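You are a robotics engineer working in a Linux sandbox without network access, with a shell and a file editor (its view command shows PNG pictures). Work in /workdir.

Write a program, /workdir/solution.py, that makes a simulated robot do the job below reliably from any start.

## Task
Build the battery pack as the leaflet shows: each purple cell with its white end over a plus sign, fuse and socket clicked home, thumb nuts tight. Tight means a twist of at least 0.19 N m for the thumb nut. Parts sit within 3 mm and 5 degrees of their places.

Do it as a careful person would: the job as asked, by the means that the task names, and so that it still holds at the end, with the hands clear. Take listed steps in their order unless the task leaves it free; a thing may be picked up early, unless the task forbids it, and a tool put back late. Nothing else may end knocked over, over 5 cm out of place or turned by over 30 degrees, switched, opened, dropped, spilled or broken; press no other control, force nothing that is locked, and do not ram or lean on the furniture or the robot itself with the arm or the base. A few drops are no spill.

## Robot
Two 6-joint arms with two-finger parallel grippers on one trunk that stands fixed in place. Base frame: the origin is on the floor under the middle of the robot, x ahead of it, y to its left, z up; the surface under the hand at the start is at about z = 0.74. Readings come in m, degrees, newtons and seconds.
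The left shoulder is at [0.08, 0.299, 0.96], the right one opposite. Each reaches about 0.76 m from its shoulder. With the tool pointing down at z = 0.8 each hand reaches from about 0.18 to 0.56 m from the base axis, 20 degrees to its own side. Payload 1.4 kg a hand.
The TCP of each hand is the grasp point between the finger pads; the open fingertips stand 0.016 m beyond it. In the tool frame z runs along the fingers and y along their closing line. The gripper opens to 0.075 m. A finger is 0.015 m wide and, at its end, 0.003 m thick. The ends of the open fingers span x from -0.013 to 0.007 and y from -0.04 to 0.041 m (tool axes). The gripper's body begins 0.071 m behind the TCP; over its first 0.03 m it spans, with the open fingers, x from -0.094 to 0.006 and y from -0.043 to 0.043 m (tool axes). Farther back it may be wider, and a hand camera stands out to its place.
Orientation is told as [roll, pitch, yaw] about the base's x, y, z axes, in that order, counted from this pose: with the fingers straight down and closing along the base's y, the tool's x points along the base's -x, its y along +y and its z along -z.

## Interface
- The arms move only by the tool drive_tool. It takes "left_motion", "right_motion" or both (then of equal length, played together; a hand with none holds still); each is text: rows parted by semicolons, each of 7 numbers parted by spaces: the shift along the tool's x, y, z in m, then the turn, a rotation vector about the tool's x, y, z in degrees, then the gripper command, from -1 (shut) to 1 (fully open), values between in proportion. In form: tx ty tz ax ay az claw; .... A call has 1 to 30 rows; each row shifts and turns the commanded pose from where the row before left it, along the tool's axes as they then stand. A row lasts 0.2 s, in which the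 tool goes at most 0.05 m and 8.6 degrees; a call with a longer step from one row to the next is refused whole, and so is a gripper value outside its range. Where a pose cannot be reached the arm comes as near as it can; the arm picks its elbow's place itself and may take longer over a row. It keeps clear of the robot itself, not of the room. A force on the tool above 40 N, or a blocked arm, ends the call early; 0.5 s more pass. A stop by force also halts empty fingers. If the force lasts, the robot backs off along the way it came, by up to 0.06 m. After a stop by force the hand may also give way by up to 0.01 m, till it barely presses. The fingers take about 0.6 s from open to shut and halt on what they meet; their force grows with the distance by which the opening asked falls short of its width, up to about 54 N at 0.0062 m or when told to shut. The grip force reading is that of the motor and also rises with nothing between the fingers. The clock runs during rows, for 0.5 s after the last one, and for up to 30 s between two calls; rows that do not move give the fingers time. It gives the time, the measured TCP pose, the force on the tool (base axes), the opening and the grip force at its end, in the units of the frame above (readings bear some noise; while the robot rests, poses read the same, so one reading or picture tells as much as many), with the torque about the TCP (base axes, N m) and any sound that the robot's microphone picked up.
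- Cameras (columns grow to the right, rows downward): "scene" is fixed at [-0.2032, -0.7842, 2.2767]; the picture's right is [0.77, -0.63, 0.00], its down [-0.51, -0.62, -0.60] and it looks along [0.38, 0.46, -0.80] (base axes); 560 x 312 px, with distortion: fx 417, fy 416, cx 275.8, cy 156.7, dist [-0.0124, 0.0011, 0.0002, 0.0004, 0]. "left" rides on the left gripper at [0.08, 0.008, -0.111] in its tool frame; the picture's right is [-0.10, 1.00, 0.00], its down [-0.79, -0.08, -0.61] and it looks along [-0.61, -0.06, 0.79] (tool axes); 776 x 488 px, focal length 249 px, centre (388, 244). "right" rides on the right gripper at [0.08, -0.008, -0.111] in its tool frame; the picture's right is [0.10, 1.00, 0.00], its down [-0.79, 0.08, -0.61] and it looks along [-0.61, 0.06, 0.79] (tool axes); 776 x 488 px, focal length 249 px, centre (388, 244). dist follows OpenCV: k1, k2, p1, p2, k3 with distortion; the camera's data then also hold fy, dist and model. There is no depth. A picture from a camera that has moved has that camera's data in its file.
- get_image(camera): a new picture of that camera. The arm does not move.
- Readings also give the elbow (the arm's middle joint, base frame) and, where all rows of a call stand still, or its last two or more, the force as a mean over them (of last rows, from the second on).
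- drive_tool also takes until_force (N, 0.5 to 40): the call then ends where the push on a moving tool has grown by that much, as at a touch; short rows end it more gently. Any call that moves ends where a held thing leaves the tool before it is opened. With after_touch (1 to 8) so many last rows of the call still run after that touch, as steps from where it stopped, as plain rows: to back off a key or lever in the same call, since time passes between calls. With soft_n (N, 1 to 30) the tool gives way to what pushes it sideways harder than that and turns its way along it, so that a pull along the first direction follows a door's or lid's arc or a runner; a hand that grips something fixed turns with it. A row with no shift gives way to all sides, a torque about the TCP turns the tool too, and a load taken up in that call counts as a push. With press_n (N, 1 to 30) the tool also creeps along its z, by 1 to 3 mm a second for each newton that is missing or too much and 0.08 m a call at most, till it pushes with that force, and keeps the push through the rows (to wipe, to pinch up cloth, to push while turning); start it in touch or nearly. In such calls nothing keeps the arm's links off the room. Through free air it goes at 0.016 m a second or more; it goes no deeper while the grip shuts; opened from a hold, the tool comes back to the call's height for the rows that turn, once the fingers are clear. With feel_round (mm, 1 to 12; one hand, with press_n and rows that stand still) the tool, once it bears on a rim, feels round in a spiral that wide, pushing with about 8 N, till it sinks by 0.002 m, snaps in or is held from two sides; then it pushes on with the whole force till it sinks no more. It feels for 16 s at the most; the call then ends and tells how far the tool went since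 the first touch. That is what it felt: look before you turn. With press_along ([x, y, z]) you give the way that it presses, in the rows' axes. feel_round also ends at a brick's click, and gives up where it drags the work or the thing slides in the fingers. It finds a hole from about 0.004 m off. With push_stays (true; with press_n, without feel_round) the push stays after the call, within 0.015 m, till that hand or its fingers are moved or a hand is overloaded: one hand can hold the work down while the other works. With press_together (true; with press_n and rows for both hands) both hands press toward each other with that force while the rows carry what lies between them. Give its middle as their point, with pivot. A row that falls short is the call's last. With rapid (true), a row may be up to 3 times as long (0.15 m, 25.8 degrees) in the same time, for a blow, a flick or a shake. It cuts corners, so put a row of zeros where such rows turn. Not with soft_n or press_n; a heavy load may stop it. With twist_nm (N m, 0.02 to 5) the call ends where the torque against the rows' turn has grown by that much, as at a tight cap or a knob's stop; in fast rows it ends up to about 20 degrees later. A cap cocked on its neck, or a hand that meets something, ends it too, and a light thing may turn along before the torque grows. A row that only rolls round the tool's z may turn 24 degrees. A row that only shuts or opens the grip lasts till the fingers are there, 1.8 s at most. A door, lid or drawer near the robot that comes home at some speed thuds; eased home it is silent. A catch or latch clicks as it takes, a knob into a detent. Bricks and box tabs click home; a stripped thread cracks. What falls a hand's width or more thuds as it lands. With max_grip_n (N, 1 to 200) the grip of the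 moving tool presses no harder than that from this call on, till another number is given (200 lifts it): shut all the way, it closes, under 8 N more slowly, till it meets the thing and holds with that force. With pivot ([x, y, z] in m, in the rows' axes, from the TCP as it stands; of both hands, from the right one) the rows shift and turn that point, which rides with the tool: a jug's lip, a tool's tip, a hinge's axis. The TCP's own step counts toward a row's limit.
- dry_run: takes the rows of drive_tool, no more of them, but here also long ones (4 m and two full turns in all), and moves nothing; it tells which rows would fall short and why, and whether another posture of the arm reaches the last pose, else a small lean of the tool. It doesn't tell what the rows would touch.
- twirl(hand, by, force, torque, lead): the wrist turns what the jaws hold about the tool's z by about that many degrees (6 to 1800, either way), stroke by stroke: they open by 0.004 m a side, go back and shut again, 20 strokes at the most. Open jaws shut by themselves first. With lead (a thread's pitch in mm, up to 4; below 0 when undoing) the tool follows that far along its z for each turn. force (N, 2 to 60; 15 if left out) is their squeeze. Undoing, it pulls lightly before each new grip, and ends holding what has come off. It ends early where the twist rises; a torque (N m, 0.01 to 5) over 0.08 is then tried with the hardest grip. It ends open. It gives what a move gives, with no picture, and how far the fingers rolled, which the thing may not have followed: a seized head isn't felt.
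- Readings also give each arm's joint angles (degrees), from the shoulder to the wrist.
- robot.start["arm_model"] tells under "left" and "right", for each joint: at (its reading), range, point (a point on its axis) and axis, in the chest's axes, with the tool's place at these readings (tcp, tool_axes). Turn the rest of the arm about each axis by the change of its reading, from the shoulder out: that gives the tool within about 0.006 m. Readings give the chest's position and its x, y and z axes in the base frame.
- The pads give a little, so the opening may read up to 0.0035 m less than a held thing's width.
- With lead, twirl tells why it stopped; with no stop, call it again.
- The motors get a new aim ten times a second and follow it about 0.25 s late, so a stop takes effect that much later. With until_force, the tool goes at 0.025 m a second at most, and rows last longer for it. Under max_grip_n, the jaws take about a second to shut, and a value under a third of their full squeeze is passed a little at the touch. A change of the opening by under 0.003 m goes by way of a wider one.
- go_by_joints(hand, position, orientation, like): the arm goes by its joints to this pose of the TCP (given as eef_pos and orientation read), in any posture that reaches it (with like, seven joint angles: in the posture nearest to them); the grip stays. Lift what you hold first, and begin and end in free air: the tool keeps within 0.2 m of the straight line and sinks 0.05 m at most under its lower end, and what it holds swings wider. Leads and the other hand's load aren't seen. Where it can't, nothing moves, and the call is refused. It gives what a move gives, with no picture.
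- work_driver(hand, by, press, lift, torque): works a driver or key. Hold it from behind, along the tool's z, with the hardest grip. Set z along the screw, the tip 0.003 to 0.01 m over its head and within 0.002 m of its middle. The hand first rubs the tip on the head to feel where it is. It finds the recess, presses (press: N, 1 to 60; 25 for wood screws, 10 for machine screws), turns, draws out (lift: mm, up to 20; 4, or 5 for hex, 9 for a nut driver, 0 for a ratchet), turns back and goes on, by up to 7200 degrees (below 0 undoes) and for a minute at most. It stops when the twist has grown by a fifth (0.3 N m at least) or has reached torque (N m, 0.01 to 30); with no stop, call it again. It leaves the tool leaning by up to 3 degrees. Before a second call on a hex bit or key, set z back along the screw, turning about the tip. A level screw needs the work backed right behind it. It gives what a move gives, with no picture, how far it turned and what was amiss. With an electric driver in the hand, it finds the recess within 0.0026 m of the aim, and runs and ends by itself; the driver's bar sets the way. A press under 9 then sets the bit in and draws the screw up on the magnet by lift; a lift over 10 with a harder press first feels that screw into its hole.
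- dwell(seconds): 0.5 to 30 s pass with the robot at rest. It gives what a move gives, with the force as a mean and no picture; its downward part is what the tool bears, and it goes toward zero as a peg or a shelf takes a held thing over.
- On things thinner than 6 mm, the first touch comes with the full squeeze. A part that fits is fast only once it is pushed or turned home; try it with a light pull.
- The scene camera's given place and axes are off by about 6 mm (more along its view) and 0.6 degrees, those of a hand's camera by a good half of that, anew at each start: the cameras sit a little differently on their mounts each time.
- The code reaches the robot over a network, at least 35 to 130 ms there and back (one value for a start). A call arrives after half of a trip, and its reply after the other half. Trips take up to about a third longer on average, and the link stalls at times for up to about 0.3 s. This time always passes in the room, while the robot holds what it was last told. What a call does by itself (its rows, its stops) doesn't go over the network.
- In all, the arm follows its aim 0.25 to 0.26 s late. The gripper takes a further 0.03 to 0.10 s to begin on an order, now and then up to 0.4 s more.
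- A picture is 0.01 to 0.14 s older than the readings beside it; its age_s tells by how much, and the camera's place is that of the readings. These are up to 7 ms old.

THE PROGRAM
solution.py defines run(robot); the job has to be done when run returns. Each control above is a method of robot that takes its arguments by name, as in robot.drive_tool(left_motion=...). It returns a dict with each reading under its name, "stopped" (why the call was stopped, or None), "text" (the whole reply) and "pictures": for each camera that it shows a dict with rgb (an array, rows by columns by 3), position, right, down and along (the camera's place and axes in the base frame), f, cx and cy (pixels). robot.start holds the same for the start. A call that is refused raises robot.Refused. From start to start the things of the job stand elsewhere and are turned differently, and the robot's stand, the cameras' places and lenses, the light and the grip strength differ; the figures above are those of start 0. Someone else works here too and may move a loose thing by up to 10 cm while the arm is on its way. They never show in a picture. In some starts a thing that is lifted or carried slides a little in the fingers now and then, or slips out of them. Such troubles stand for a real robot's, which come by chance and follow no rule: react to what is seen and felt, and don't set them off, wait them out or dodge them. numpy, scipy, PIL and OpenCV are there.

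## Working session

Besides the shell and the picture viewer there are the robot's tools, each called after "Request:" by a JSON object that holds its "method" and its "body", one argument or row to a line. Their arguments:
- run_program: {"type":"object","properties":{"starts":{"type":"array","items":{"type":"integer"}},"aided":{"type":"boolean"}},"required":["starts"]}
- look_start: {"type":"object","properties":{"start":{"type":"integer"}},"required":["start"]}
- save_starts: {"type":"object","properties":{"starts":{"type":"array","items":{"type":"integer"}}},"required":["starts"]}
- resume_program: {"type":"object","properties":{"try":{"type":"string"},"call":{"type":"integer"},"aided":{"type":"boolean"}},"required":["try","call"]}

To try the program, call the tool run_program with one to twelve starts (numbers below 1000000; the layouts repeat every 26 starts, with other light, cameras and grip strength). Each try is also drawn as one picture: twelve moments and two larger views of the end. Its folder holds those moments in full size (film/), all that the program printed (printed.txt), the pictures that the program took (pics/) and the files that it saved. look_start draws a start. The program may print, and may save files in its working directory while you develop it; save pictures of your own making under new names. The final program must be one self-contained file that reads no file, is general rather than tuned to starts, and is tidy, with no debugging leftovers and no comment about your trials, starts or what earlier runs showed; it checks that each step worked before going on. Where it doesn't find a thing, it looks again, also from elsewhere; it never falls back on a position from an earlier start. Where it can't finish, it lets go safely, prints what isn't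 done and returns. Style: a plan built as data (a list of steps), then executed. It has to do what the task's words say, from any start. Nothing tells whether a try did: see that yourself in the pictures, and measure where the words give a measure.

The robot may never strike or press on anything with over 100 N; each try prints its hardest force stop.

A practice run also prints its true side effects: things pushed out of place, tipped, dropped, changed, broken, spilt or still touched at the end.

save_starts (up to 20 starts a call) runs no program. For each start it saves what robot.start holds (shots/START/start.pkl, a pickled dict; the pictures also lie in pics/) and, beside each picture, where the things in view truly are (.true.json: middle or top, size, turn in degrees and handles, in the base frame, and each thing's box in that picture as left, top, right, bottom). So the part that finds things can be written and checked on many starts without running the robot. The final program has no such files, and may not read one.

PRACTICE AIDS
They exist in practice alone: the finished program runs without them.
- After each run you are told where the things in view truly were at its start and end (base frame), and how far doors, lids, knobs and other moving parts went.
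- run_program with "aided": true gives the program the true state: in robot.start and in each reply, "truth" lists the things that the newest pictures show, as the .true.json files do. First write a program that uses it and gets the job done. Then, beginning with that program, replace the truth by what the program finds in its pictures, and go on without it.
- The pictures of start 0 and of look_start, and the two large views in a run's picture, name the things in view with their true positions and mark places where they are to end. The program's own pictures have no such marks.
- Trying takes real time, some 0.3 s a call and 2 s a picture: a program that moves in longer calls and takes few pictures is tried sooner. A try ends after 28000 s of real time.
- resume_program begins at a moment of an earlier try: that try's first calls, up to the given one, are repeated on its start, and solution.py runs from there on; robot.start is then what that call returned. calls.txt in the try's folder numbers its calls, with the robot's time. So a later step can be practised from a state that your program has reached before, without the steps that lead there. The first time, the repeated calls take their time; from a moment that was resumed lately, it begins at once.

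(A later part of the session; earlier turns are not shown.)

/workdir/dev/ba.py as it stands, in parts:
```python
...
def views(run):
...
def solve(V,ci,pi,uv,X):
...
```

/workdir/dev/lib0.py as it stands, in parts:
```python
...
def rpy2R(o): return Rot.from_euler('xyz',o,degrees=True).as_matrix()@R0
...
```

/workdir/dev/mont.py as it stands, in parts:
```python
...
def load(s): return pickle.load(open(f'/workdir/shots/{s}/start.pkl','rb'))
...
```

View /workdir/v/a.png

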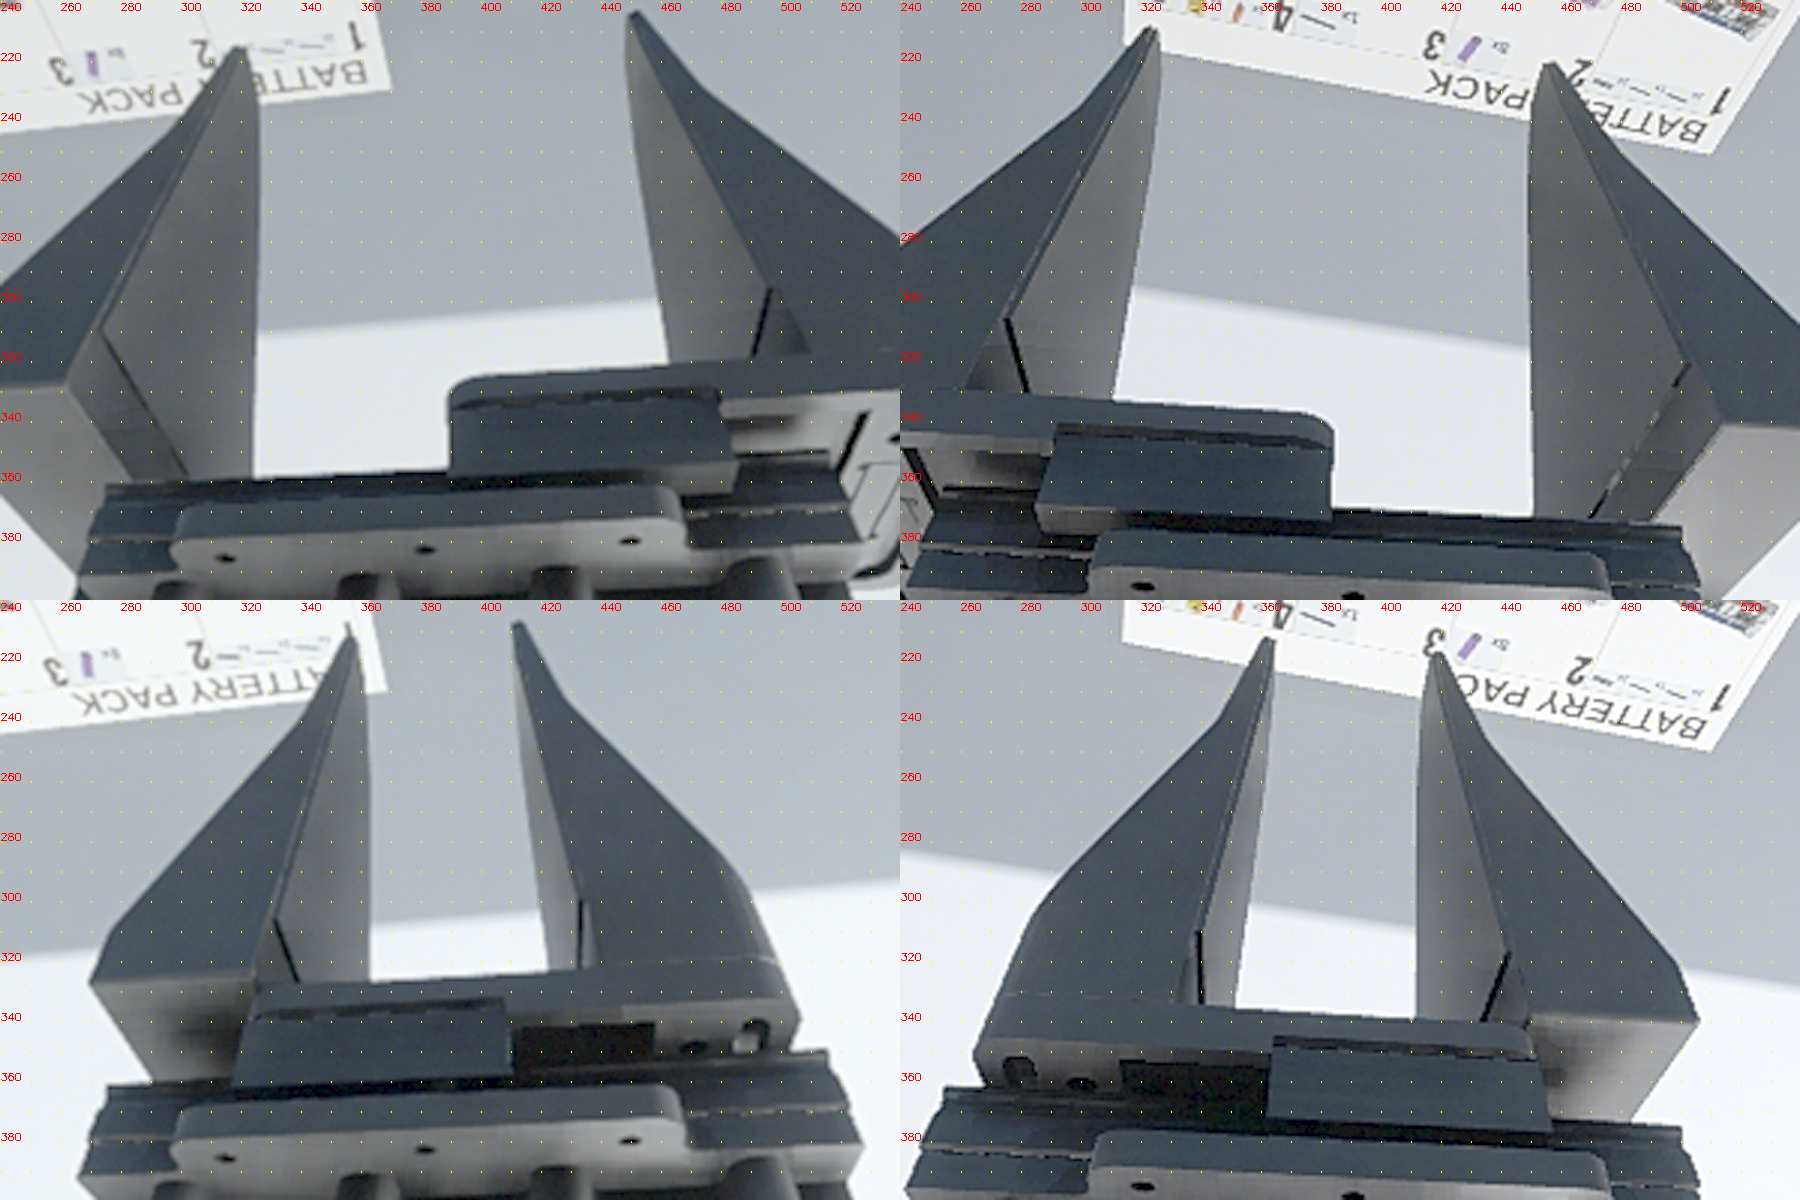

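```bash
mkdir -p /workdir/dev/src; cd /workdir/dev/src; cat > a_geom.py <<'E'
import itertools

import cv2
import numpy as np
from scipy.spatial import ConvexHull
from scipy.spatial.transform import Rotation

# ---------------------------------------------------------------- poses
# Lengths are in mm. A pose is a 4 x 4 matrix. Heights count from the bench top.

BENCH_Z = 740.0
X, Y, Z = np.eye(3)


def unit(v):
    return v / (np.linalg.norm(v, axis=-1, keepdims=True) + 1e-12)


def rotation(vector):
    """The matrix of a rotation vector in radians."""
    return cv2.Rodrigues(np.array(vector, float))[0]


def rotvec(matrix):
    return Rotation.from_matrix(matrix[:3, :3]).as_rotvec()


def pose(place=(0, 0, 0), axes=None):
    out = np.eye(4)
    out[:3, 3] = place
    if axes is not None:
        out[:3, :3] = axes
    return out


def shift(x=0.0, y=0.0, z=0.0):
    return pose((x, y, z))


def turn(axis, degrees):
    return pose(axes=rotation(axis * np.radians(degrees)))


def inv(t):
    return pose(-t[:3, 3] @ t[:3, :3], t[:3, :3].T)


def apply(t, points):
    return np.asarray(points) @ t[:3, :3].T + t[:3, 3]


def nudged(t, delta):
    """The pose shifted by delta[:3] and turned about its own origin by delta[3:] (outer axes)."""
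    return pose(t[:3, 3] + delta[:3], rotation(delta[3:]) @ t[:3, :3])


def difference(to, start):
    """The delta for which nudged(start, delta) is `to`."""
    return np.r_[to[:3, 3] - start[:3, 3], rotvec(to[:3, :3] @ start[:3, :3].T)]


def angle_between(a, b):
    return np.degrees(np.arccos(np.clip(unit(a) @ unit(b), -1, 1)))


def heading(v):
    return np.degrees(np.arctan2(v[1], v[0]))


# ---------------------------------------------------------------- solids and shapes

class Solid:
    """A convex body: its bounding planes, and points with tangents along its edges."""

    def __init__(self, planes, colour, points=(), tangents=(), spine=(), radius=0.0):
        self.planes, self.colour, self.radius = np.array(planes, float), colour, radius
        self.points, self.tangents, self.spine = (
            np.reshape(a, (-1, 3)) for a in (points, tangents, spine))


def along(a, b, step):
    """Evenly spread points between a and b, and the tangent at each."""
    a, b = np.array(a, float), np.array(b, float)
    count = max(1, int(np.linalg.norm(b - a) / step + 0.37))
    share = (np.arange(count)[:, None] + 0.5) / count
    return a + share * (b - a), np.tile(unit(b - a), (count, 1))


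def box(x, y, z, colour, step=4.0):
    """A box between the given bounds. With step 0 its edges aren't looked for in pictures."""
    bounds = np.sort([x, y, z], axis=1)
    planes = [[*(s * np.eye(3)[i]), s * bounds[i, k]] for i in range(3) for k, s in enumerate((-1, 1))]
    thick = bounds[:, 1] - bounds[:, 0] > 0.3
    edges = []
    for corner in itertools.product(*[(0, 1) if t else (1,) for t in thick]):
        for i in range(3):
            if step and corner[i] == 0:
                a = bounds[range(3), corner]
                b = a.copy()
                b[i] = bounds[i, 1]
                edges.append(along(a, b, step))
    return Solid(planes, colour, *[np.vstack(e) for e in zip(*edges)])


def rod(axis, middle, radius, ends, colour, step=3.0):
    """A cylinder along axis 0, 1 or 2; `middle` holds the other two coordinates."""
    w = np.eye(3)[axis]
    u, v = np.delete(np.eye(3), axis, 0)
    foot = middle[0] * u + middle[1] * v

    def ring(count):
        a = np.arange(count)[:, None] * 2 * np.pi / count
        return np.cos(a) * u + np.sin(a) * v

    planes = [[*n, n @ foot + radius * np.cos(np.pi / 16)] for n in ring(16)]
    planes += [[*-w, -min(ends)], [*w, max(ends)]]
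    if not step:
        return Solid(planes, colour)
    out = ring(max(10, int(2 * np.pi * radius / step + 0.37)))
    thick = abs(ends[1] - ends[0]) > 0.3
    rims = ends if thick else ends[1:]
    points = np.vstack([foot + e * w + radius * out for e in rims])
    tangents = np.vstack([np.cross(w, out) for _ in rims])
    spine = along(foot + ends[0] * w, foot + ends[1] * w, step)[0] if thick else ()
    solid = Solid(planes, colour, points, tangents, spine, radius)
    solid.axis = w
    return solid


def hull(corners, colour, edges=(), step=2.0):
    """The convex hull of the corners; `edges` lists the pairs of corners to look for."""
    corners = np.array(corners, float)
    equations = ConvexHull(corners).equations * [1, 1, 1, -1]
    planes = equations[np.unique(equations.round(4), axis=0, return_index=True)[1]]
    lines = [along(corners[a], corners[b], step) for a, b in edges]
    return Solid(planes, colour, *[np.vstack(e) for e in zip(*lines)])


class Shape:
    """A union of solids in a frame of its own."""

    def __init__(self, solids):
        self.solids = solids
        self.colours = np.array([s.colour for s in solids], float)
        self.points = np.vstack([s.points for s in solids])
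        self.tangents = np.vstack([s.tangents for s in solids])
        rods = [s for s in solids if len(s.spine)]
        self.spine = np.vstack([np.zeros((0, 7))] + [
            np.c_[s.spine, np.tile([*s.axis, s.radius], (len(s.spine), 1))] for s in rods])
        self.groups = []
        for count in sorted({len(s.planes) for s in solids}):
            index = np.array([i for i, s in enumerate(solids) if len(s.planes) == count])
            planes = np.array([solids[i].planes for i in index], np.float32).transpose(1, 0, 2)
            self.groups.append((index, np.ascontiguousarray(planes)))

    def outline(self, eye):
        """Edge points and tangents, with the contours of the rods as seen from the eye."""
        middle, axis, radius = self.spine[:, :3], self.spine[:, 3:6], self.spine[:, 6:]
        out = eye - middle
        out -= axis * (out * axis).sum(1, keepdims=True)
        lean = np.minimum(radius / (np.linalg.norm(out, axis=1, keepdims=True) + 1e-9), 1)
        out = unit(out)
        side = np.cross(axis, out) * np.sqrt(1 - lean ** 2)
        contours = [middle + radius * (lean * out + s * side) for s in (1, -1)]
        return np.vstack([self.points] + contours), np.vstack([self.tangents, axis, axis])

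    def cast(self, eye, rays):
        """For each ray from the eye: the multiple of it to the first hit, the solid, the normal."""
        rays = rays.astype(np.float32)
        each = np.arange(len(rays))
        reach, solid, normal = np.full(len(rays), np.inf), np.zeros(len(rays), int), np.zeros_like(rays)
        for index, planes in self.groups:
            room = (planes[..., 3] - planes[..., :3] @ eye.astype(np.float32))[..., None]
            rate = (planes[..., :3].reshape(-1, 3) @ rays.T).reshape(*planes.shape[:2], -1)
            rate[rate == 0] = 1e-9
            cross = room / rate
            entries = np.where(rate < 0, cross, np.float32(0))
            enter = entries.max(0)
            leave = np.where(rate > 0, cross, np.float32(np.inf)).min(0)
            enter[(enter > leave) | (enter <= 0)] = np.inf
            first = enter.argmin(0)
            hit = each[enter[first, each] < reach]
            reach[hit], solid[hit] = enter[first[hit], hit], index[first[hit]]
            normal[hit] = planes[entries[:, first[hit], hit].argmax(0), first[hit], :3]
        return reach, solid, normal

    def distance(self, points):
        """A lower bound of each point's distance from the shape; below zero inside it."""
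        points = np.c_[points, -np.ones(len(points))].astype(np.float32)
        return np.min([(planes.reshape(-1, 4) @ points.T).reshape(*planes.shape[:2], -1).max(0).min(0)
                       for _, planes in self.groups], axis=0)
E
cat > c_vision.py <<'E'
from a_geom import *  # dev

# ---------------------------------------------------------------- fitting shapes to pictures

BENCH_COLOUR = (110, 150, 185)


class View:
    """A picture, with the camera's pose and the shapes of the hand that hide part of it."""

    def __init__(self, picture, camera):
        self.rgb = picture["rgb"]
        self.smooth = cv2.GaussianBlur(self.rgb.astype(np.float32), (0, 0), 0.6)
        self.focal = picture["f"]
        self.centre = np.array([picture["cx"], picture["cy"]]) - 0.5
        self.camera = camera
        self.riders = []

    def pixels(self, local):
        return local[..., :2] / np.maximum(local[..., 2:], 1e-6) * self.focal + self.centre

    def project(self, points):
        return self.pixels(apply(inv(self.camera), points))

    def rays(self, pixels):
        flat = (np.asarray(pixels) - self.centre) / self.focal
        return np.concatenate([flat, np.ones_like(flat[..., :1])], -1)

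    def on_level(self, pixels, height):
        """Where the pixels' rays meet the level plane at that height."""
        rays = self.rays(pixels) @ self.camera[:3, :3].T
        return self.camera[:3, 3] + rays * (height - self.camera[2, 3]) / np.minimum(rays[..., 2:], -1e-6)

    def inside(self, pixels, margin=3):
        return ((pixels > margin) & (pixels < np.array(self.rgb.shape[1::-1]) - 1 - margin)).all(-1)

    def sample(self, pixels):
        grid = pixels.astype(np.float32)
        return cv2.remap(self.smooth, grid[..., 0], grid[..., 1], cv2.INTER_LINEAR,
                         borderMode=cv2.BORDER_REPLICATE)

    def trace(self, bodies, rays):
        """Depth, expected colour and body number for rays in the camera's frame."""
        depth, which = np.full(len(rays), np.inf), np.full(len(rays), -1)
        colour = np.tile(np.array(BENCH_COLOUR, float), (len(rays), 1))
        bodies = list(bodies) + [(shape, self.camera @ at) for shape, at in self.riders]
        for number, (shape, at) in enumerate(bodies):
            eye = inv(at) @ self.camera
            reach, solid, normal = shape.cast(eye[:3, 3], rays @ eye[:3, :3].T)
            hit = reach < depth
            depth[hit], which[hit] = reach[hit], number
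            colour[hit] = shape.colours[solid[hit]] * (0.7 + 0.3 * normal[hit] @ at[2, :3])[:, None]
        return depth, colour, which


class Edges:
    """The edges of one body that a view should show, and the step in colour across each."""

    def __init__(self, view, shape, at, others=(), most=700):
        self.view = view
        seen = inv(view.camera) @ at
        points, tangents = shape.outline(inv(seen)[:3, 3])
        local = apply(seen, points)
        keep = np.flatnonzero((local[:, 2] > 25) & view.inside(view.pixels(local)))
        keep = np.random.default_rng(0).permutation(keep)[:4 * most]
        bodies = [(shape, at)] + list(others)
        depth = view.trace(bodies, local[keep] / local[keep, 2:])[0]
        keep = keep[depth > local[keep, 2] - 0.08]
        pixels = view.pixels(local[keep])
        run = view.pixels(local[keep] + 0.1 * tangents[keep] @ seen[:3, :3].T) - pixels
        normals = unit(run[:, ::-1] * [1, -1])
        probes = np.vstack([pixels + normals, pixels - normals])
        depth, colour, which = (a.reshape(2, len(keep), *a.shape[1:])
                                for a in view.trace(bodies, view.rays(probes)))
        step = colour[0] - colour[1]
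        covered = ((which > 0) & (depth < local[keep, 2] - 1.5)).any(0)
        good = np.flatnonzero((np.linalg.norm(step, axis=1) > 40) & ~covered & (which == 0).any(0))[:most]
        self.index = keep[good]
        self.points, self.normals, self.step = points[self.index], normals[good], step[good]
        self.found, self.weight = pixels[good], np.zeros(len(good))

    def search(self, at, reach):
        """Finds each edge within `reach` pixels of where the pose puts it."""
        if not len(self.points):
            return
        pixels = self.view.project(apply(at, self.points))
        offsets = np.arange(-reach - 1, reach + 1.1, 0.5)
        profile = self.view.sample(pixels[:, None] + offsets[:, None] * self.normals[:, None])
        change = profile[:, 2:] - profile[:, :-2]
        slope = (change * unit(self.step)[:, None]).sum(2)
        slope *= np.clip(slope / (np.linalg.norm(change, axis=2) + 1e-6) / 0.7, 0, 1)
        before, here, after = slope[:, :-2], slope[:, 1:-1], slope[:, 2:]
        offsets = offsets[2:-2]
        full = 0.3 * np.linalg.norm(self.step, axis=1, keepdims=True)
        strength = np.minimum(here / full, 1) * ((here > before) & (here >= after) & (here > 4))
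        peak = (strength * np.exp(-0.7 * (offsets / reach) ** 2)).argmax(1)
        pick = np.arange(len(peak)), peak
        bend = np.minimum(before[pick] - 2 * here[pick] + after[pick], -1e-6)
        fine = np.clip(0.25 * (before[pick] - after[pick]) / bend, -0.3, 0.3)
        self.found = pixels + (offsets[peak] + fine)[:, None] * self.normals
        self.weight = np.clip((strength[pick] - 0.15) / 0.5, 0, 1)

    def misses(self, at):
        return ((self.view.project(apply(at, self.points)) - self.found) * self.normals).sum(1)

    def equations(self, at, scale):
        """Robust normal equations for a nudge of the body's pose."""
        world = apply(at, self.points)
        local = apply(inv(self.view.camera), world)
        slant = (self.normals * local[:, :2]).sum(1) / local[:, 2]
        rate = (np.c_[self.normals, -slant] * self.view.focal / local[:, 2:]) @ self.view.camera[:3, :3].T
        jacobian = np.c_[rate, np.cross(world - at[:3, 3], rate)]
        miss = self.misses(at)
        weight = self.weight / (1 + (miss / scale) ** 2) ** 2
        return (jacobian.T * weight) @ jacobian, -(jacobian.T * weight) @ miss

    def support(self, at):
        return (self.weight / (1 + (self.misses(at) / 0.9) ** 4)).sum()


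def stiffness(mm, degrees, axes=np.eye(3)):
    """The information matrix of a pose that is known to so many mm and degrees along the axes."""
    spread = np.r_[np.ones(3) * mm, np.radians(np.ones(3) * degrees)]
    frame = np.kron(np.eye(2), axes)
    return frame @ np.diag(spread ** -2.0) @ frame.T


class Fit:
    """The pose of a shape that best matches the edges in the views, starting from a guess."""

    def __init__(self, views, shape, guess, prior, others=(), reaches=(6, 3, 1.5), most=700):
        at = guess
        for stage, reach in enumerate(reaches):
            if stage == 0 or np.abs(difference(at, traced) * [1, 1, 1, 40, 40, 40]).max() > 1:
                traced = at
                self.edges = [Edges(view, shape, at, others, most) for view in views]
            for _ in range(2):
                for edges in self.edges:
                    edges.search(at, reach)
                for scale in (0.8 * reach, 0.5 * reach):
                    terms = [edges.equations(at, scale) for edges in self.edges]
                    self.information = sum(t[0] for t in terms)
                    pull = sum(t[1] for t in terms) + prior @ difference(guess, at)
                    at = nudged(at, np.linalg.solve(self.information + prior, pull))
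        self.pose = at
        self.count = sum(len(edges.points) for edges in self.edges)
        self.support = sum(edges.support(at) for edges in self.edges)
        self.share = self.support / max(self.count, 1)
E
cd ..; cat > hfit.py <<'E'
import sys; sys.path.insert(0,'/workdir/dev/src')
from c_vision import *
import pickle,json,time
np.set_printoptions(suppress=True,precision=2,linewidth=170)
G,K,RED,BLUE,W,ST=(185,188,192),(22,22,24),(200,50,45),(40,75,170),(200,203,208),(215,215,220)
FL=(140,142,146)
P0=dict(L=155.6,Wd=42,wi=39,zb=3.5,zf=7.5,zw=30,ze=43,yl=137.4,yn=129,zn=43,nx=10.6,znb=27,c0=116.8,rh=1,rx=32.5,zr=15.5,p0=-49.6,p1=-54.7,p2=-57.8,zp=37.5,zp2=37.5,yr=-129.2,
 sx=27,sy=142,sr=3,zs=58,px=30.2,py0=-67.6,py1=-118,zso=18,b0=-64,b1=-123,bx0=-.3,bx1=4.6,zbr=18,f0=-68.7,f1=-79.2,fx0=-8.2,fx1=-36,zh=17.5,k0=-88,k1=-117,kx=-19.3,kt=2.6,zk=23.5,
 lw=7.5,l0=3.7,l1=30,pc=13,pl=5.3,pw=1.15,BL=173,BW=58,j0=156.5,j1=167,jx=49,zj=15,jy=132,jx0=43,jx1=54,bz=22,pxw=39,nxw=42,sor=4)
def housing(p):
    globals().update({'_'+k:v for k,v in p.items()})
    S=[box((-_BW,_BW),(-_BL,_BL),(0,_zb),(150,152,155),6),box((-_wi,_wi),(_yr,_yn),(_zb,_zf),FL,0),
       box((-_Wd,_Wd),(_yl,_L),(_zb,_ze),G,3),box((-_Wd,_Wd),(-_L,_yr),(_zb,_ze),G,3),
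       box((-_Wd,_Wd),(_yn,_yl),(_zb,_znb),G),box((-_wi,_wi),(_p1,_p0),(_zf,_znb),G),box((-_wi,_wi),(_p2,_p1),(_zf,_zp2),G),
       box((_bx0,_bx1),(_b1,_b0),(_zf,_zbr),G),box((_fx1,_fx0),(_f1,_f0),(_zf,_zh),K,2),
       box((-_wi,_kx),(_k0-_kt,_k0),(_zf,_zk),G,2),box((-_wi,_kx),(_k1,_k1+_kt),(_zf,_zk),G,2),box((_kx-_kt,_kx),(_k1,_k0),(_zf,_zk),G,2)]
    for s,c in((1,BLUE),(-1,RED)):
        S+=[box((s*_wi,s*_Wd),(_yr,_yn),(_zb,_zw),G,5),box((s*_nx,s*_nxw),(_yn,_yl),(_znb,_zn),G,3),box((s*_nx,s*_pxw),(_p1,_p0),(_znb,_zp),G,3),
            box((s*_wi,s*_Wd),(_p0,_yn),(_zw,_zw+.1),c,5),
            box((-_jx,_jx),(s*_j0,s*_j1),(_zb,_zj),K)]
        for t in(1,-1): S+=[rod(2,(s*_sx,t*_sy),_sr,(_ze,_zs),ST,2),box((s*_jx0,s*_jx1),(t*_jy,t*_j0),(_zb,_zj),K)]
    for y in(_py0,_py1): S+=[rod(2,(_px,y),_sor,(_zf,_zso),G)]
    for i in range(8):
        y=_c0-22*i;s=(1,1,-1,-1)[i%4]
        S+=[box((s*_l0,s*_l1),(y-_lw,y+_lw),(_zf,_zf+.1),K,3),box((s*_pc-_pl,s*_pc+_pl),(y-_pw,y+_pw),(_zf,_zf+.15),W,2.5),box((s*_pc-_pw,s*_pc+_pw),(y-_pl,y+_pl),(_zf,_zf+.2),W,2.5)]
    for i in range(9):
        y=_c0+11-22*i;S+=[box((-_rx,_rx),(y-_rh,y+_rh),(_zf,_zr),G,5)]
    return Shape(S)
def draw(v,E,at,sc=2,roi=None,rot=True):
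    im=cv2.resize(v.rgb,None,fx=sc,fy=sc,interpolation=cv2.INTER_CUBIC)
    for e,a in zip(E,at):
        px=v.project(apply(a,e.points));m=e.misses(a)
        for p,n,w,d in zip(px,e.normals,e.weight,m):
            c=(0,255,0) if w>.3 and abs(d)<.6 else (255,255,0) if w>.3 else (255,0,255);t=np.array([-n[1],n[0]])*.5
            cv2.line(im,*[tuple((((p+k*t)+.5)*sc*16-8).astype(int)) for k in(1,-1)],c,1,cv2.LINE_AA,4)
    if roi is None:
        px=np.vstack([v.project(apply(a,e.points)) for e,a in zip(E,at)]);roi=(*np.maximum(px.min(0)-12,0).astype(int),*(px.max(0)+12).astype(int))
    im=im[int(roi[1]*sc):int(roi[3]*sc),int(roi[0]*sc):int(roi[2]*sc)]
    return np.ascontiguousarray(im[::-1,::-1]) if rot else im
def sheet(ims,cols,name='a'):
    H=max(i.shape[0] for i in ims);W=max(i.shape[1] for i in ims)
    ims=[np.pad(i,((0,H-i.shape[0]),(0,W-i.shape[1]),(0,0))) for i in ims]
    while len(ims)%cols: ims.append(ims[0]*0)
    cv2.imwrite(f'/workdir/v/{name}.png',np.vstack([np.hstack(ims[i:i+cols]) for i in range(0,len(ims),cols)])[...,::-1])
import a_geom
def dims(build,p,items,reach,free,fixed=(),sig=3,show=False):
    """items: [view,pose,others]; joint step in dimensions and (if free) per-item poses"""
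    keys=[k for k in p if k not in fixed];counts=[];oa=a_geom.along
    sh=build(p);alt=[]
    for k in keys:
        for h in(1e-4,-1e-4):
            s=build({**p,k:p[k]+h})
            if len(s.points)==len(sh.points) and len(s.spine)==len(sh.spine): break
        alt.append((s,h))
    H=np.eye(len(keys))/sig**2;g=np.zeros(len(keys));back=[];tot=[0,0]
    for it in items:
        v,at,oth=it[:3];e=Edges(v,sh,at,oth,most=1500)
        if len(e.points)<5: back.append(None);continue
        e.search(at,reach);m=e.misses(at);w=e.weight/(1+(m/(.45*reach))**2)**2;tot[0]+=e.support(at);tot[1]+=len(m)
        eye=(inv(at)@v.camera)[:3,3];f=lambda P,a=at:(v.project(apply(a,P))*e.normals).sum(1);f0=f(e.points)
        Jd=np.array([(f(s.outline(eye)[0][e.index])-f0)/h for s,h in alt]).T
        Jp=np.array([(f(e.points,nudged(at,d*1e-5))-f0)/1e-5 for d in np.eye(6)]).T
        A=np.linalg.inv((Jp.T*w)@Jp+free);B=(Jp.T*w)@Jd;gp=-(Jp.T*w)@m
        H+=(Jd.T*w)@Jd-B.T@A@B;g+=-(Jd.T*w)@m-B.T@A@gp;back.append((A,B,gp))
    d=np.linalg.solve(H,g);sd=np.sqrt(np.diag(np.linalg.inv(H)))
    for it,b in zip(items,back):
        if b: it[1]=nudged(it[1],b[0]@(b[2]-b[1]@d))
    p={**p,**{k:p[k]+x for k,x in zip(keys,d)}};print('share %.3f n %d step %.2f'%(tot[0]/tot[1],tot[1],np.abs(d).max()))
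    if show: print(' '.join('%s=%.2f%s'%(k,p[k],'' if s<.15 else '(%.1f)'%s) for k,s in zip(keys,sd)))
    return p
GRIP=Shape([hull([(x*k,y*k,k*249) for k in(.2,.3) for x,y in((-130,-45),(130,-45),(-215,90),(215,90),(-150,260),(150,260))],(60,60,60))])
if __name__=='__main__':
    V,_=pickle.load(open('v5.pkl','rb'));items=[]
    H0=shift(490-353*.2353,200-770.5*.2353,-4.5)@turn(Z,.5);p=P0;sh=housing(p)
    for v in V:
        if v['cnt']<60: continue
        w=View(dict(rgb=v['rgb'],f=249.2,cx=388,cy=244),pose(v['t']*1e3-[0,0,740],v['R']));w.riders=[(GRIP,np.eye(4))];w.src=v
        t=time.time();f=Fit([w],sh,H0,stiffness(1,.3),reaches=(3,2))
        if f.support>150: items.append([w,f.pose,()])
    print(len(items),time.time()-t)
    for r in(4,3,3,2,2,1.5,1.5): p=dims(housing,p,items,r,stiffness(1,.3),fixed=('L','zf') if 0 else('zf','c0'),show=r==1.5)
    pickle.dump((p,[(i[0].src['i'],inv(i[1])@i[0].camera) for i in items]),open('h.pkl','wb'))
    sh=housing(p);ims=[]
    for k in(10,60):
        v,at,_=items[k];e=Edges(v,sh,at,most=3000);e.search(at,1.5);ims.append(draw(v,[e],[at],3))
    sheet(ims,1)
E
time python3 hfit.py
```

```text
67 0.03502249717712402
share 0.627 n 58548 step 2.07
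share 0.766 n 58639 step 0.89
share 0.800 n 58350 step 0.33
share 0.813 n 58045 step 0.18
share 0.814 n 58011 step 0.15
share 0.814 n 57995 step 0.11
L=155.56 Wd=42.65 wi=40.46 zb=3.09 zw=29.41 ze=40.79 yl=137.58 yn=129.43 zn=41.07 nx=10.79 znb=26.04 rh=1.23 rx=31.85 zr=16.89 p0=-49.66 p1=-54.25 p2=-57.88 zp=34.49 zp2=34.70 yr=-129.69 sx=27.00 sy=142.54 sr=2.96 zs=56.72 px=30.62 py0=-67.79 py1=-119.53 zso=19.26 b0=-64.12 b1=-123.58 bx0=-0.03 bx1=4.86 zbr=19.16 f0=-68.73 f1=-79.20 fx0=-7.93 fx1=-36.17 zh=20.18 k0=-88.25 k1=-117.15 kx=-19.44 kt=2.45 zk=23.66 lw=7.76 l0=4.30 l1=30.65 pc=13.46 pl=5.28 pw=1.27 BL=174.30 BW=57.81 j0=156.13 j1=167.79 jx=49.51 zj=14.46 jy=132.27 jx0=43.07 jx1=54.49 bz=22.00(3.0) pxw=39.50 nxw=42.54 sor=4.77
share 0.813 n 57966 step 0.08
L=155.56 Wd=42.65 wi=40.46 zb=3.08 zw=29.40 ze=40.76 yl=137.58 yn=129.44 zn=41.03 nx=10.80 znb=26.03 rh=1.23 rx=31.84 zr=16.91 p0=-49.65 p1=-54.22 p2=-57.87 zp=34.49 zp2=34.69 yr=-129.68 sx=27.00 sy=142.58 sr=2.98 zs=56.63 px=30.62 py0=-67.78 py1=-119.52 zso=19.27 b0=-64.10 b1=-123.56 bx0=-0.04 bx1=4.86 zbr=19.16 f0=-68.71 f1=-79.19 fx0=-7.93 fx1=-36.16 zh=20.16 k0=-88.23 k1=-117.14 kx=-19.44 kt=2.43 zk=23.64 lw=7.76 l0=4.30 l1=30.65 pc=13.46 pl=5.28 pw=1.28 BL=174.30 BW=57.81 j0=156.12 j1=167.79 jx=49.50 zj=14.43 jy=132.28 jx0=43.07 jx1=54.49 bz=22.00(3.0) pxw=39.50 nxw=42.56 sor=4.77
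real	0m46.159s
user	1m11.036s
sys	0m9.017s
```

View /workdir/v/a.png

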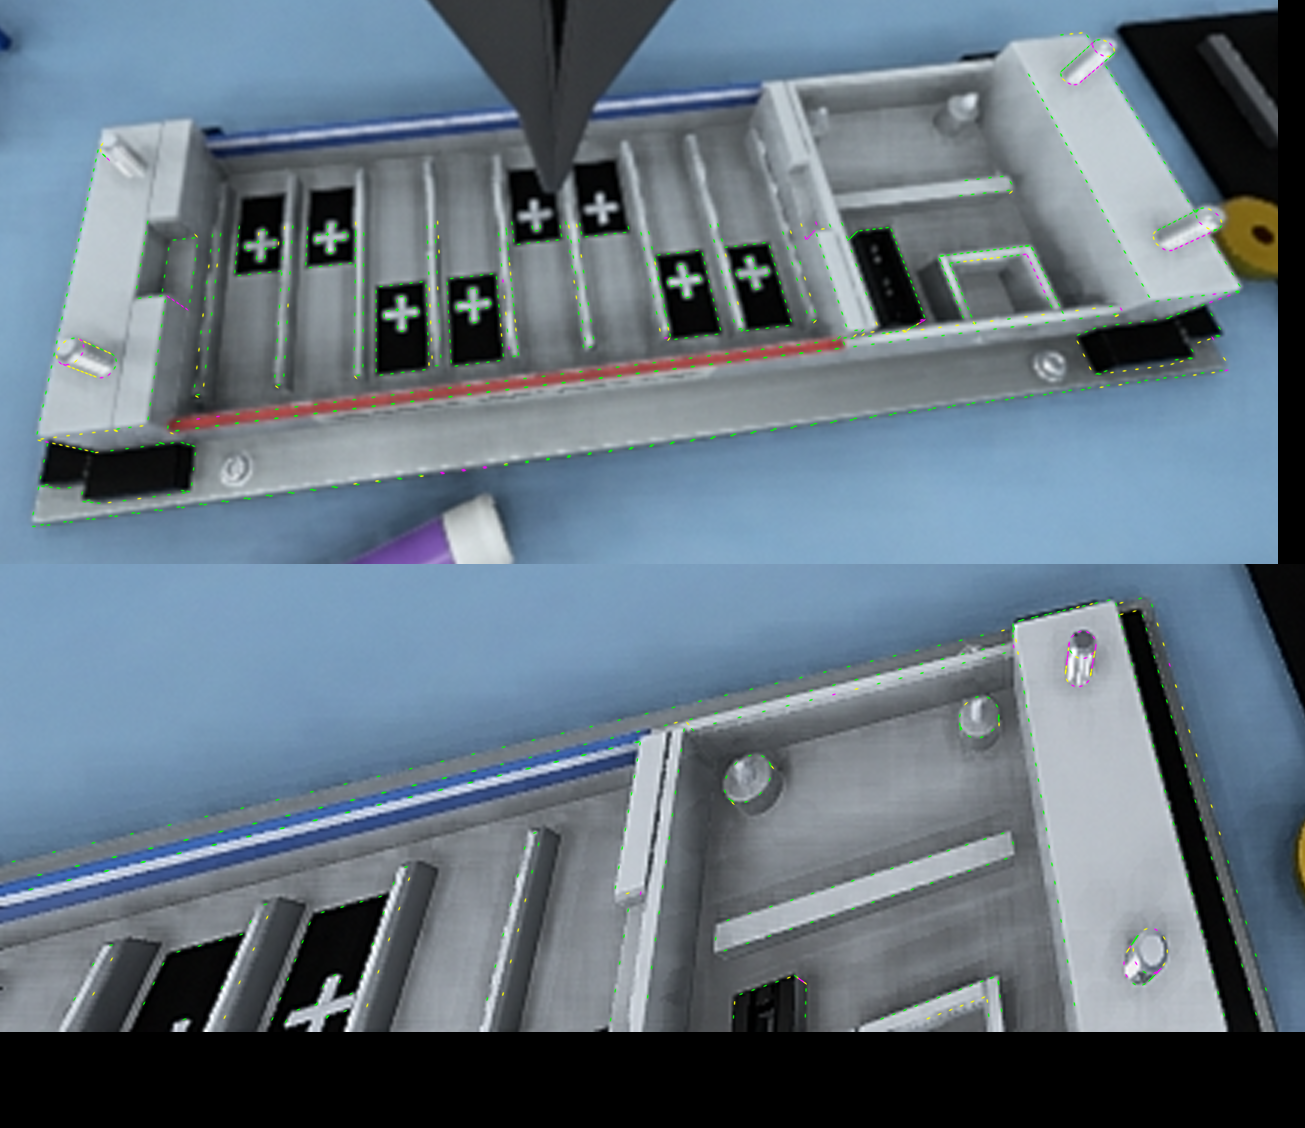

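```bash
cd /workdir/dev; cat > tomo.py <<'E'
from hfit import *
def load_views():
    V,_=pickle.load(open('v5.pkl','rb'));p,C=pickle.load(open('h.pkl','rb'));out=[]
    for i,c in C:
        w=View(dict(rgb=V[i]['rgb'],f=249.2,cx=388,cy=244),c);out.append(w)
    return p,out
def tomo(W,ax,span,ur,zr,res=.05,third=None):
    "edges running along axis ax; section over the other horizontal axis and z"
    u=np.arange(*ur,res);z=np.arange(zr[1],zr[0],-res);U,Zz=np.meshgrid(u,z);acc=0;ws=0;o=1-ax;L=[]
    for v in W:
        c=v.camera[:3,3];ang=np.arctan2(U-c[o],c[2]-Zz);a=np.linspace(ang.min(),ang.max(),400);zm=np.mean(zr)
        P=np.zeros((400,12,3));P[...,ax]=np.linspace(*span,12);P[...,o]=(c[o]+np.tan(a)*(c[2]-zm))[:,None];P[...,2]=zm
        loc=apply(inv(v.camera),P);px=v.pixels(loc)
        if (loc[...,2]<20).any() or not v.inside(px).all() or ((px[...,1]>195)&(abs(px[...,0]-388)<215)).any(): continue
        d=np.linalg.norm(loc,axis=2).mean()
        if d>260 or abs(c[ax]-np.mean(span))>.9*(c[2]-zm): continue
        g=px.astype('f4');pr=cv2.remap(v.rgb.astype('f4'),g[...,0],g[...,1],cv2.INTER_CUBIC).mean(1);pr=cv2.GaussianBlur(np.sqrt(pr.clip(1)),(1,0),sigmaX=0,sigmaY=3)
        gr=np.linalg.norm(np.gradient(pr,axis=0),axis=1)/(a[1]-a[0])/249
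        pk=np.flatnonzero((gr[1:-1]>gr[:-2])&(gr[1:-1]>=gr[2:])&(gr[1:-1]>.45))+1
        f=sum(min(gr[k],1.5)*np.exp(-((a-a[k])*np.hypot(c[2]-zm,c[o]-np.mean(ur))/.15)**2/2) for k in pk)+0*a
        L.append((a.mean(),np.interp(ang,a,f)))
    A=np.array([l[0] for l in L]);acc=sum(l[1]/np.exp(-((A-l[0])/.08)**2).sum() for l in L)
    im=cv2.applyColorMap((255*(acc/acc.max())**1.5).astype('u1'),cv2.COLORMAP_INFERNO)[...,::-1].copy()
    for x in range(int(np.ceil(ur[0])),int(ur[1])+1):
        if x%2==0: cv2.putText(im,str(x),(int((x-ur[0])/res)-8,12),0,.35,(0,255,255))
        for y in range(int(zr[0]),int(zr[1])+1):
            if x%2==0 and y%2==0: cv2.circle(im,(int((x-ur[0])/res),int((zr[1]-y)/res)),1,(0,255,255),-1)
    for y in range(int(zr[0]),int(zr[1])):
        if y%2==0: cv2.putText(im,str(y),(0,int((zr[1]-y)/res)+3),0,.35,(0,255,255))
    print(len(L),np.degrees([A.min(),A.max()]));return im
if __name__=='__main__':
    p,W=load_views()
    sheet([tomo(W,1,(40,70),(28,48),(4,34)),tomo(W,1,(40,70),(-48,-28),(4,34)),tomo(W,0,(-25,-5),(96,116),(4,34)),tomo(W,0,(15,35),(-63,-43),(10,40)),
           tomo(W,0,(15,35),(122,142),(16,46)),tomo(W,0,(-32,-12),(-84,-64),(0,30)),tomo(W,0,(-34,-25),(-100,-80),(0,30)),tomo(W,0,(-34,-25),(-126,-106),(0,30))],4)
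E
python3 tomo.py
```

```text
17 [-7.99 34.85]
26 [-29.55  29.21]
18 [-13.65  29.47]
20 [-32.4   27.36]
9 [-6.14 42.58]
34 [-31.59  40.59]
32 [-35.19  37.67]
29 [-40.43  32.41]
```

View /workdir/v/a.png

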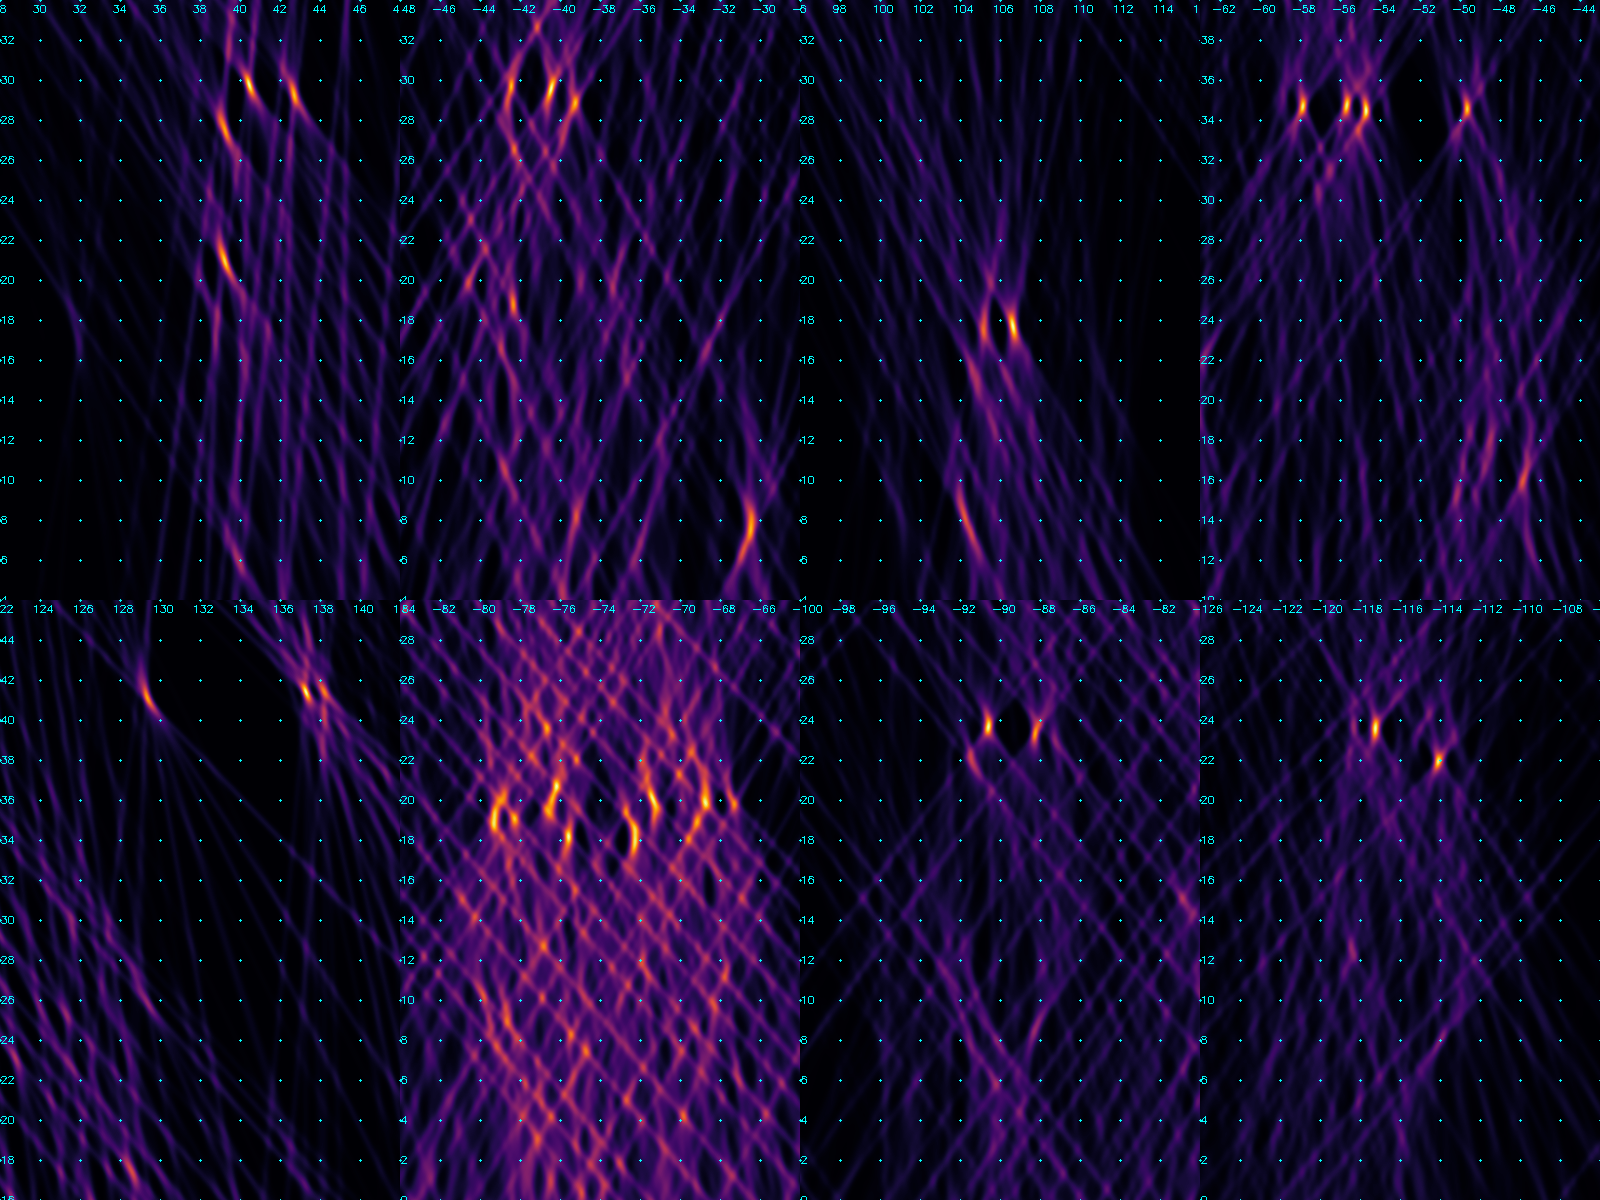

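```bash
cd /workdir/dev; cat > ffit.py <<'E'
from hfit import *
from ba import views
from kin import rpy2R
F0=dict(xf0=-7.5,xb0=5,t0=2.3,z1=4,xf1=-14,xb1=6,t1=5.5,z2=-4,xf2=-21,xb2=6.6,t2=8.5,xf3=-44,xb3=8.5,t3=21,zt=16,g=0)
def fingers(p,gap):
    L=[(p['zt'],p['xf0'],p['xb0'],p['t0']),(p['z1'],p['xf1'],p['xb1'],p['t1']),(p['z2'],p['xf2'],p['xb2'],p['t2']),(-30,p['xf3'],p['xb3'],p['t3'])];S=[]
    for s in(1,-1):
        for k in range(3):
            c=[(x,s*(gap/2+p['g']+y),z) for z,xf,xb,t in L[k:k+2] for x,y in((xf,0),(xb,0),(xb,t),(xf,t*.4))]
            h=hull(c,(50,52,58),[(0,4),(2,6)]+([(0,1),(1,2),(2,3),(3,0)] if k==0 else []),1.5);S.append(h)
    return Shape(S)
def mount(rd,h,p):
    T=pose(np.array(rd[h+'_eef_pos'])*1e3,rpy2R(rd[h+'_orientation']))
    return inv(T)@pose(np.array(p['position'])*1e3,Rotation.from_matrix(np.array([p['right'],p['down'],p['along']]).T).as_matrix())
if __name__=='__main__':
    Gs={}
    for s in range(13):
        d=pickle.load(open(f'../shots/{s}/start.pkl','rb'))
        for h in('left','right'):
            M=mount(d,h,d['pictures'][h]);Gs[s,h]=dict(M=M,M0=M,items=[(View(d['pictures'][h],M),d[h+'_finger_gap']*1e3)])
    for h in('left','right'):
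        A=np.array([np.r_[Gs[s,h]['M'][:3,3],np.degrees(rotvec(Gs[s,h]['M']))] for s in range(13)]);print(h,A.mean(0),A.std(0))
    for v in views('007_start5')[12:22]:
        Gs[5,v['h']]['items'].append((View(dict(rgb=v['rgb'],f=249.2,cx=388,cy=244),None),v['rd'][v['h']+'_finger_gap']*1e3))
    p=F0;keys=[k for k in p if k not in('zt',)];pr=stiffness(3,.35)
    for reach in(9,6,4,3,2,2,1.5,1.5):
        H=np.eye(len(keys))/2**2;g=np.zeros(len(keys));back=[];tot=np.zeros(2)
        for G in Gs.values():
            Jd=[];Jp=[];m=[];w=[];G['E']=[]
            for v,gap in G['items']:
                v.camera=G['M'];sh=fingers(p,gap);I=np.eye(4);e=Edges(v,sh,I);e.search(I,reach);mm=e.misses(I);m.append(mm);w.append(e.weight/(1+(mm/(.5*reach))**2)**2);G['E'].append(e)
                f=lambda P,a=I:(v.project(apply(a,P))*e.normals).sum(1);f0=f(e.points);tot+=e.support(I),len(mm)
                Jd.append(np.array([(f(fingers({**p,k:p[k]+1e-5},gap).points[e.index])-f0)/1e-5 for k in keys]).T)
                Jp.append(np.array([(f(e.points,G['M']@inv(nudged(G['M'],d*1e-5)))-f0)/1e-5 for d in np.eye(6)]).T)
            Jd,Jp,m,w=np.vstack(Jd),np.vstack(Jp),np.hstack(m),np.hstack(w)*(reach<7)*.5+np.hstack(w)*.5
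            A=np.linalg.inv((Jp.T*w)@Jp+pr);B=(Jp.T*w)@Jd;gp=-(Jp.T*w)@m+pr@difference(G['M0'],G['M'])
            H+=(Jd.T*w)@Jd-B.T@A@B;g+=-(Jd.T*w)@m-B.T@A@gp;back.append((A,B,gp))
        d=np.linalg.solve(H,g)*(reach<7)
        for G,b in zip(Gs.values(),back): G['M']=nudged(G['M'],b[0]@(b[2]-b[1]@d))
        p={**p,**{k:p[k]+x for k,x in zip(keys,d)}};print(tot[0]/tot[1],np.abs(d).max())
    print({k:round(float(v),2) for k,v in p.items()})
    D=np.array([difference(G['M'],G['M0'])*[1,1,1,57.3,57.3,57.3] for G in Gs.values()]);print(D.mean(0),D.std(0),D[10:12])
    sheet([draw(e.view,[e],[np.eye(4)],4,(270,195,500,310),False) for k in((5,'left'),(5,'right')) for e in Gs[k]['E'][1::3]],2)
E
time python3 ffit.py
```

```text
left [  80.45    7.89 -110.83  -28.45  -31.39   91.77] [0.58 0.54 0.29 0.05 0.06 0.05]
right [  80.45   -7.84 -110.69  -30.56  -27.72   81.12] [0.31 0.27 0.13 0.05 0.06 0.05]
0.16308158150353264 0.0
0.3016936934661221 6.702940377973131
0.5121241045726677 6.891336218215368
0.6167259120506507 0.983363618225519
0.6636410472323718 0.59702229501101
0.685410418466769 0.7698125827914227
0.702347410515887 0.7476687757540152
0.7266134157939497 1.1860169504221354
{'xf0': -6.36, 'xb0': 4.93, 't0': 2.57, 'z1': 2.36, 'xf1': -18.64, 'xb1': 5.86, 't1': 4.33, 'z2': -7.85, 'xf2': -24.95, 'xb2': 5.83, 't2': 6.13, 'xf3': -38.56, 'xb3': 10.53, 't3': 9.32, 'zt': 16.0, 'g': 0.45}
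[ 0.1   0.85 -1.3   0.02 -0.03 -0.02] [1.7  2.01 3.89 0.23 0.11 0.15] [[-1.23  0.24 -2.16 -0.16 -0.08  0.12]
 [-0.77 -0.57  0.02  0.6   0.2   0.03]]
real	0m16.874s
user	0m16.127s
sys	0m1.052s
```

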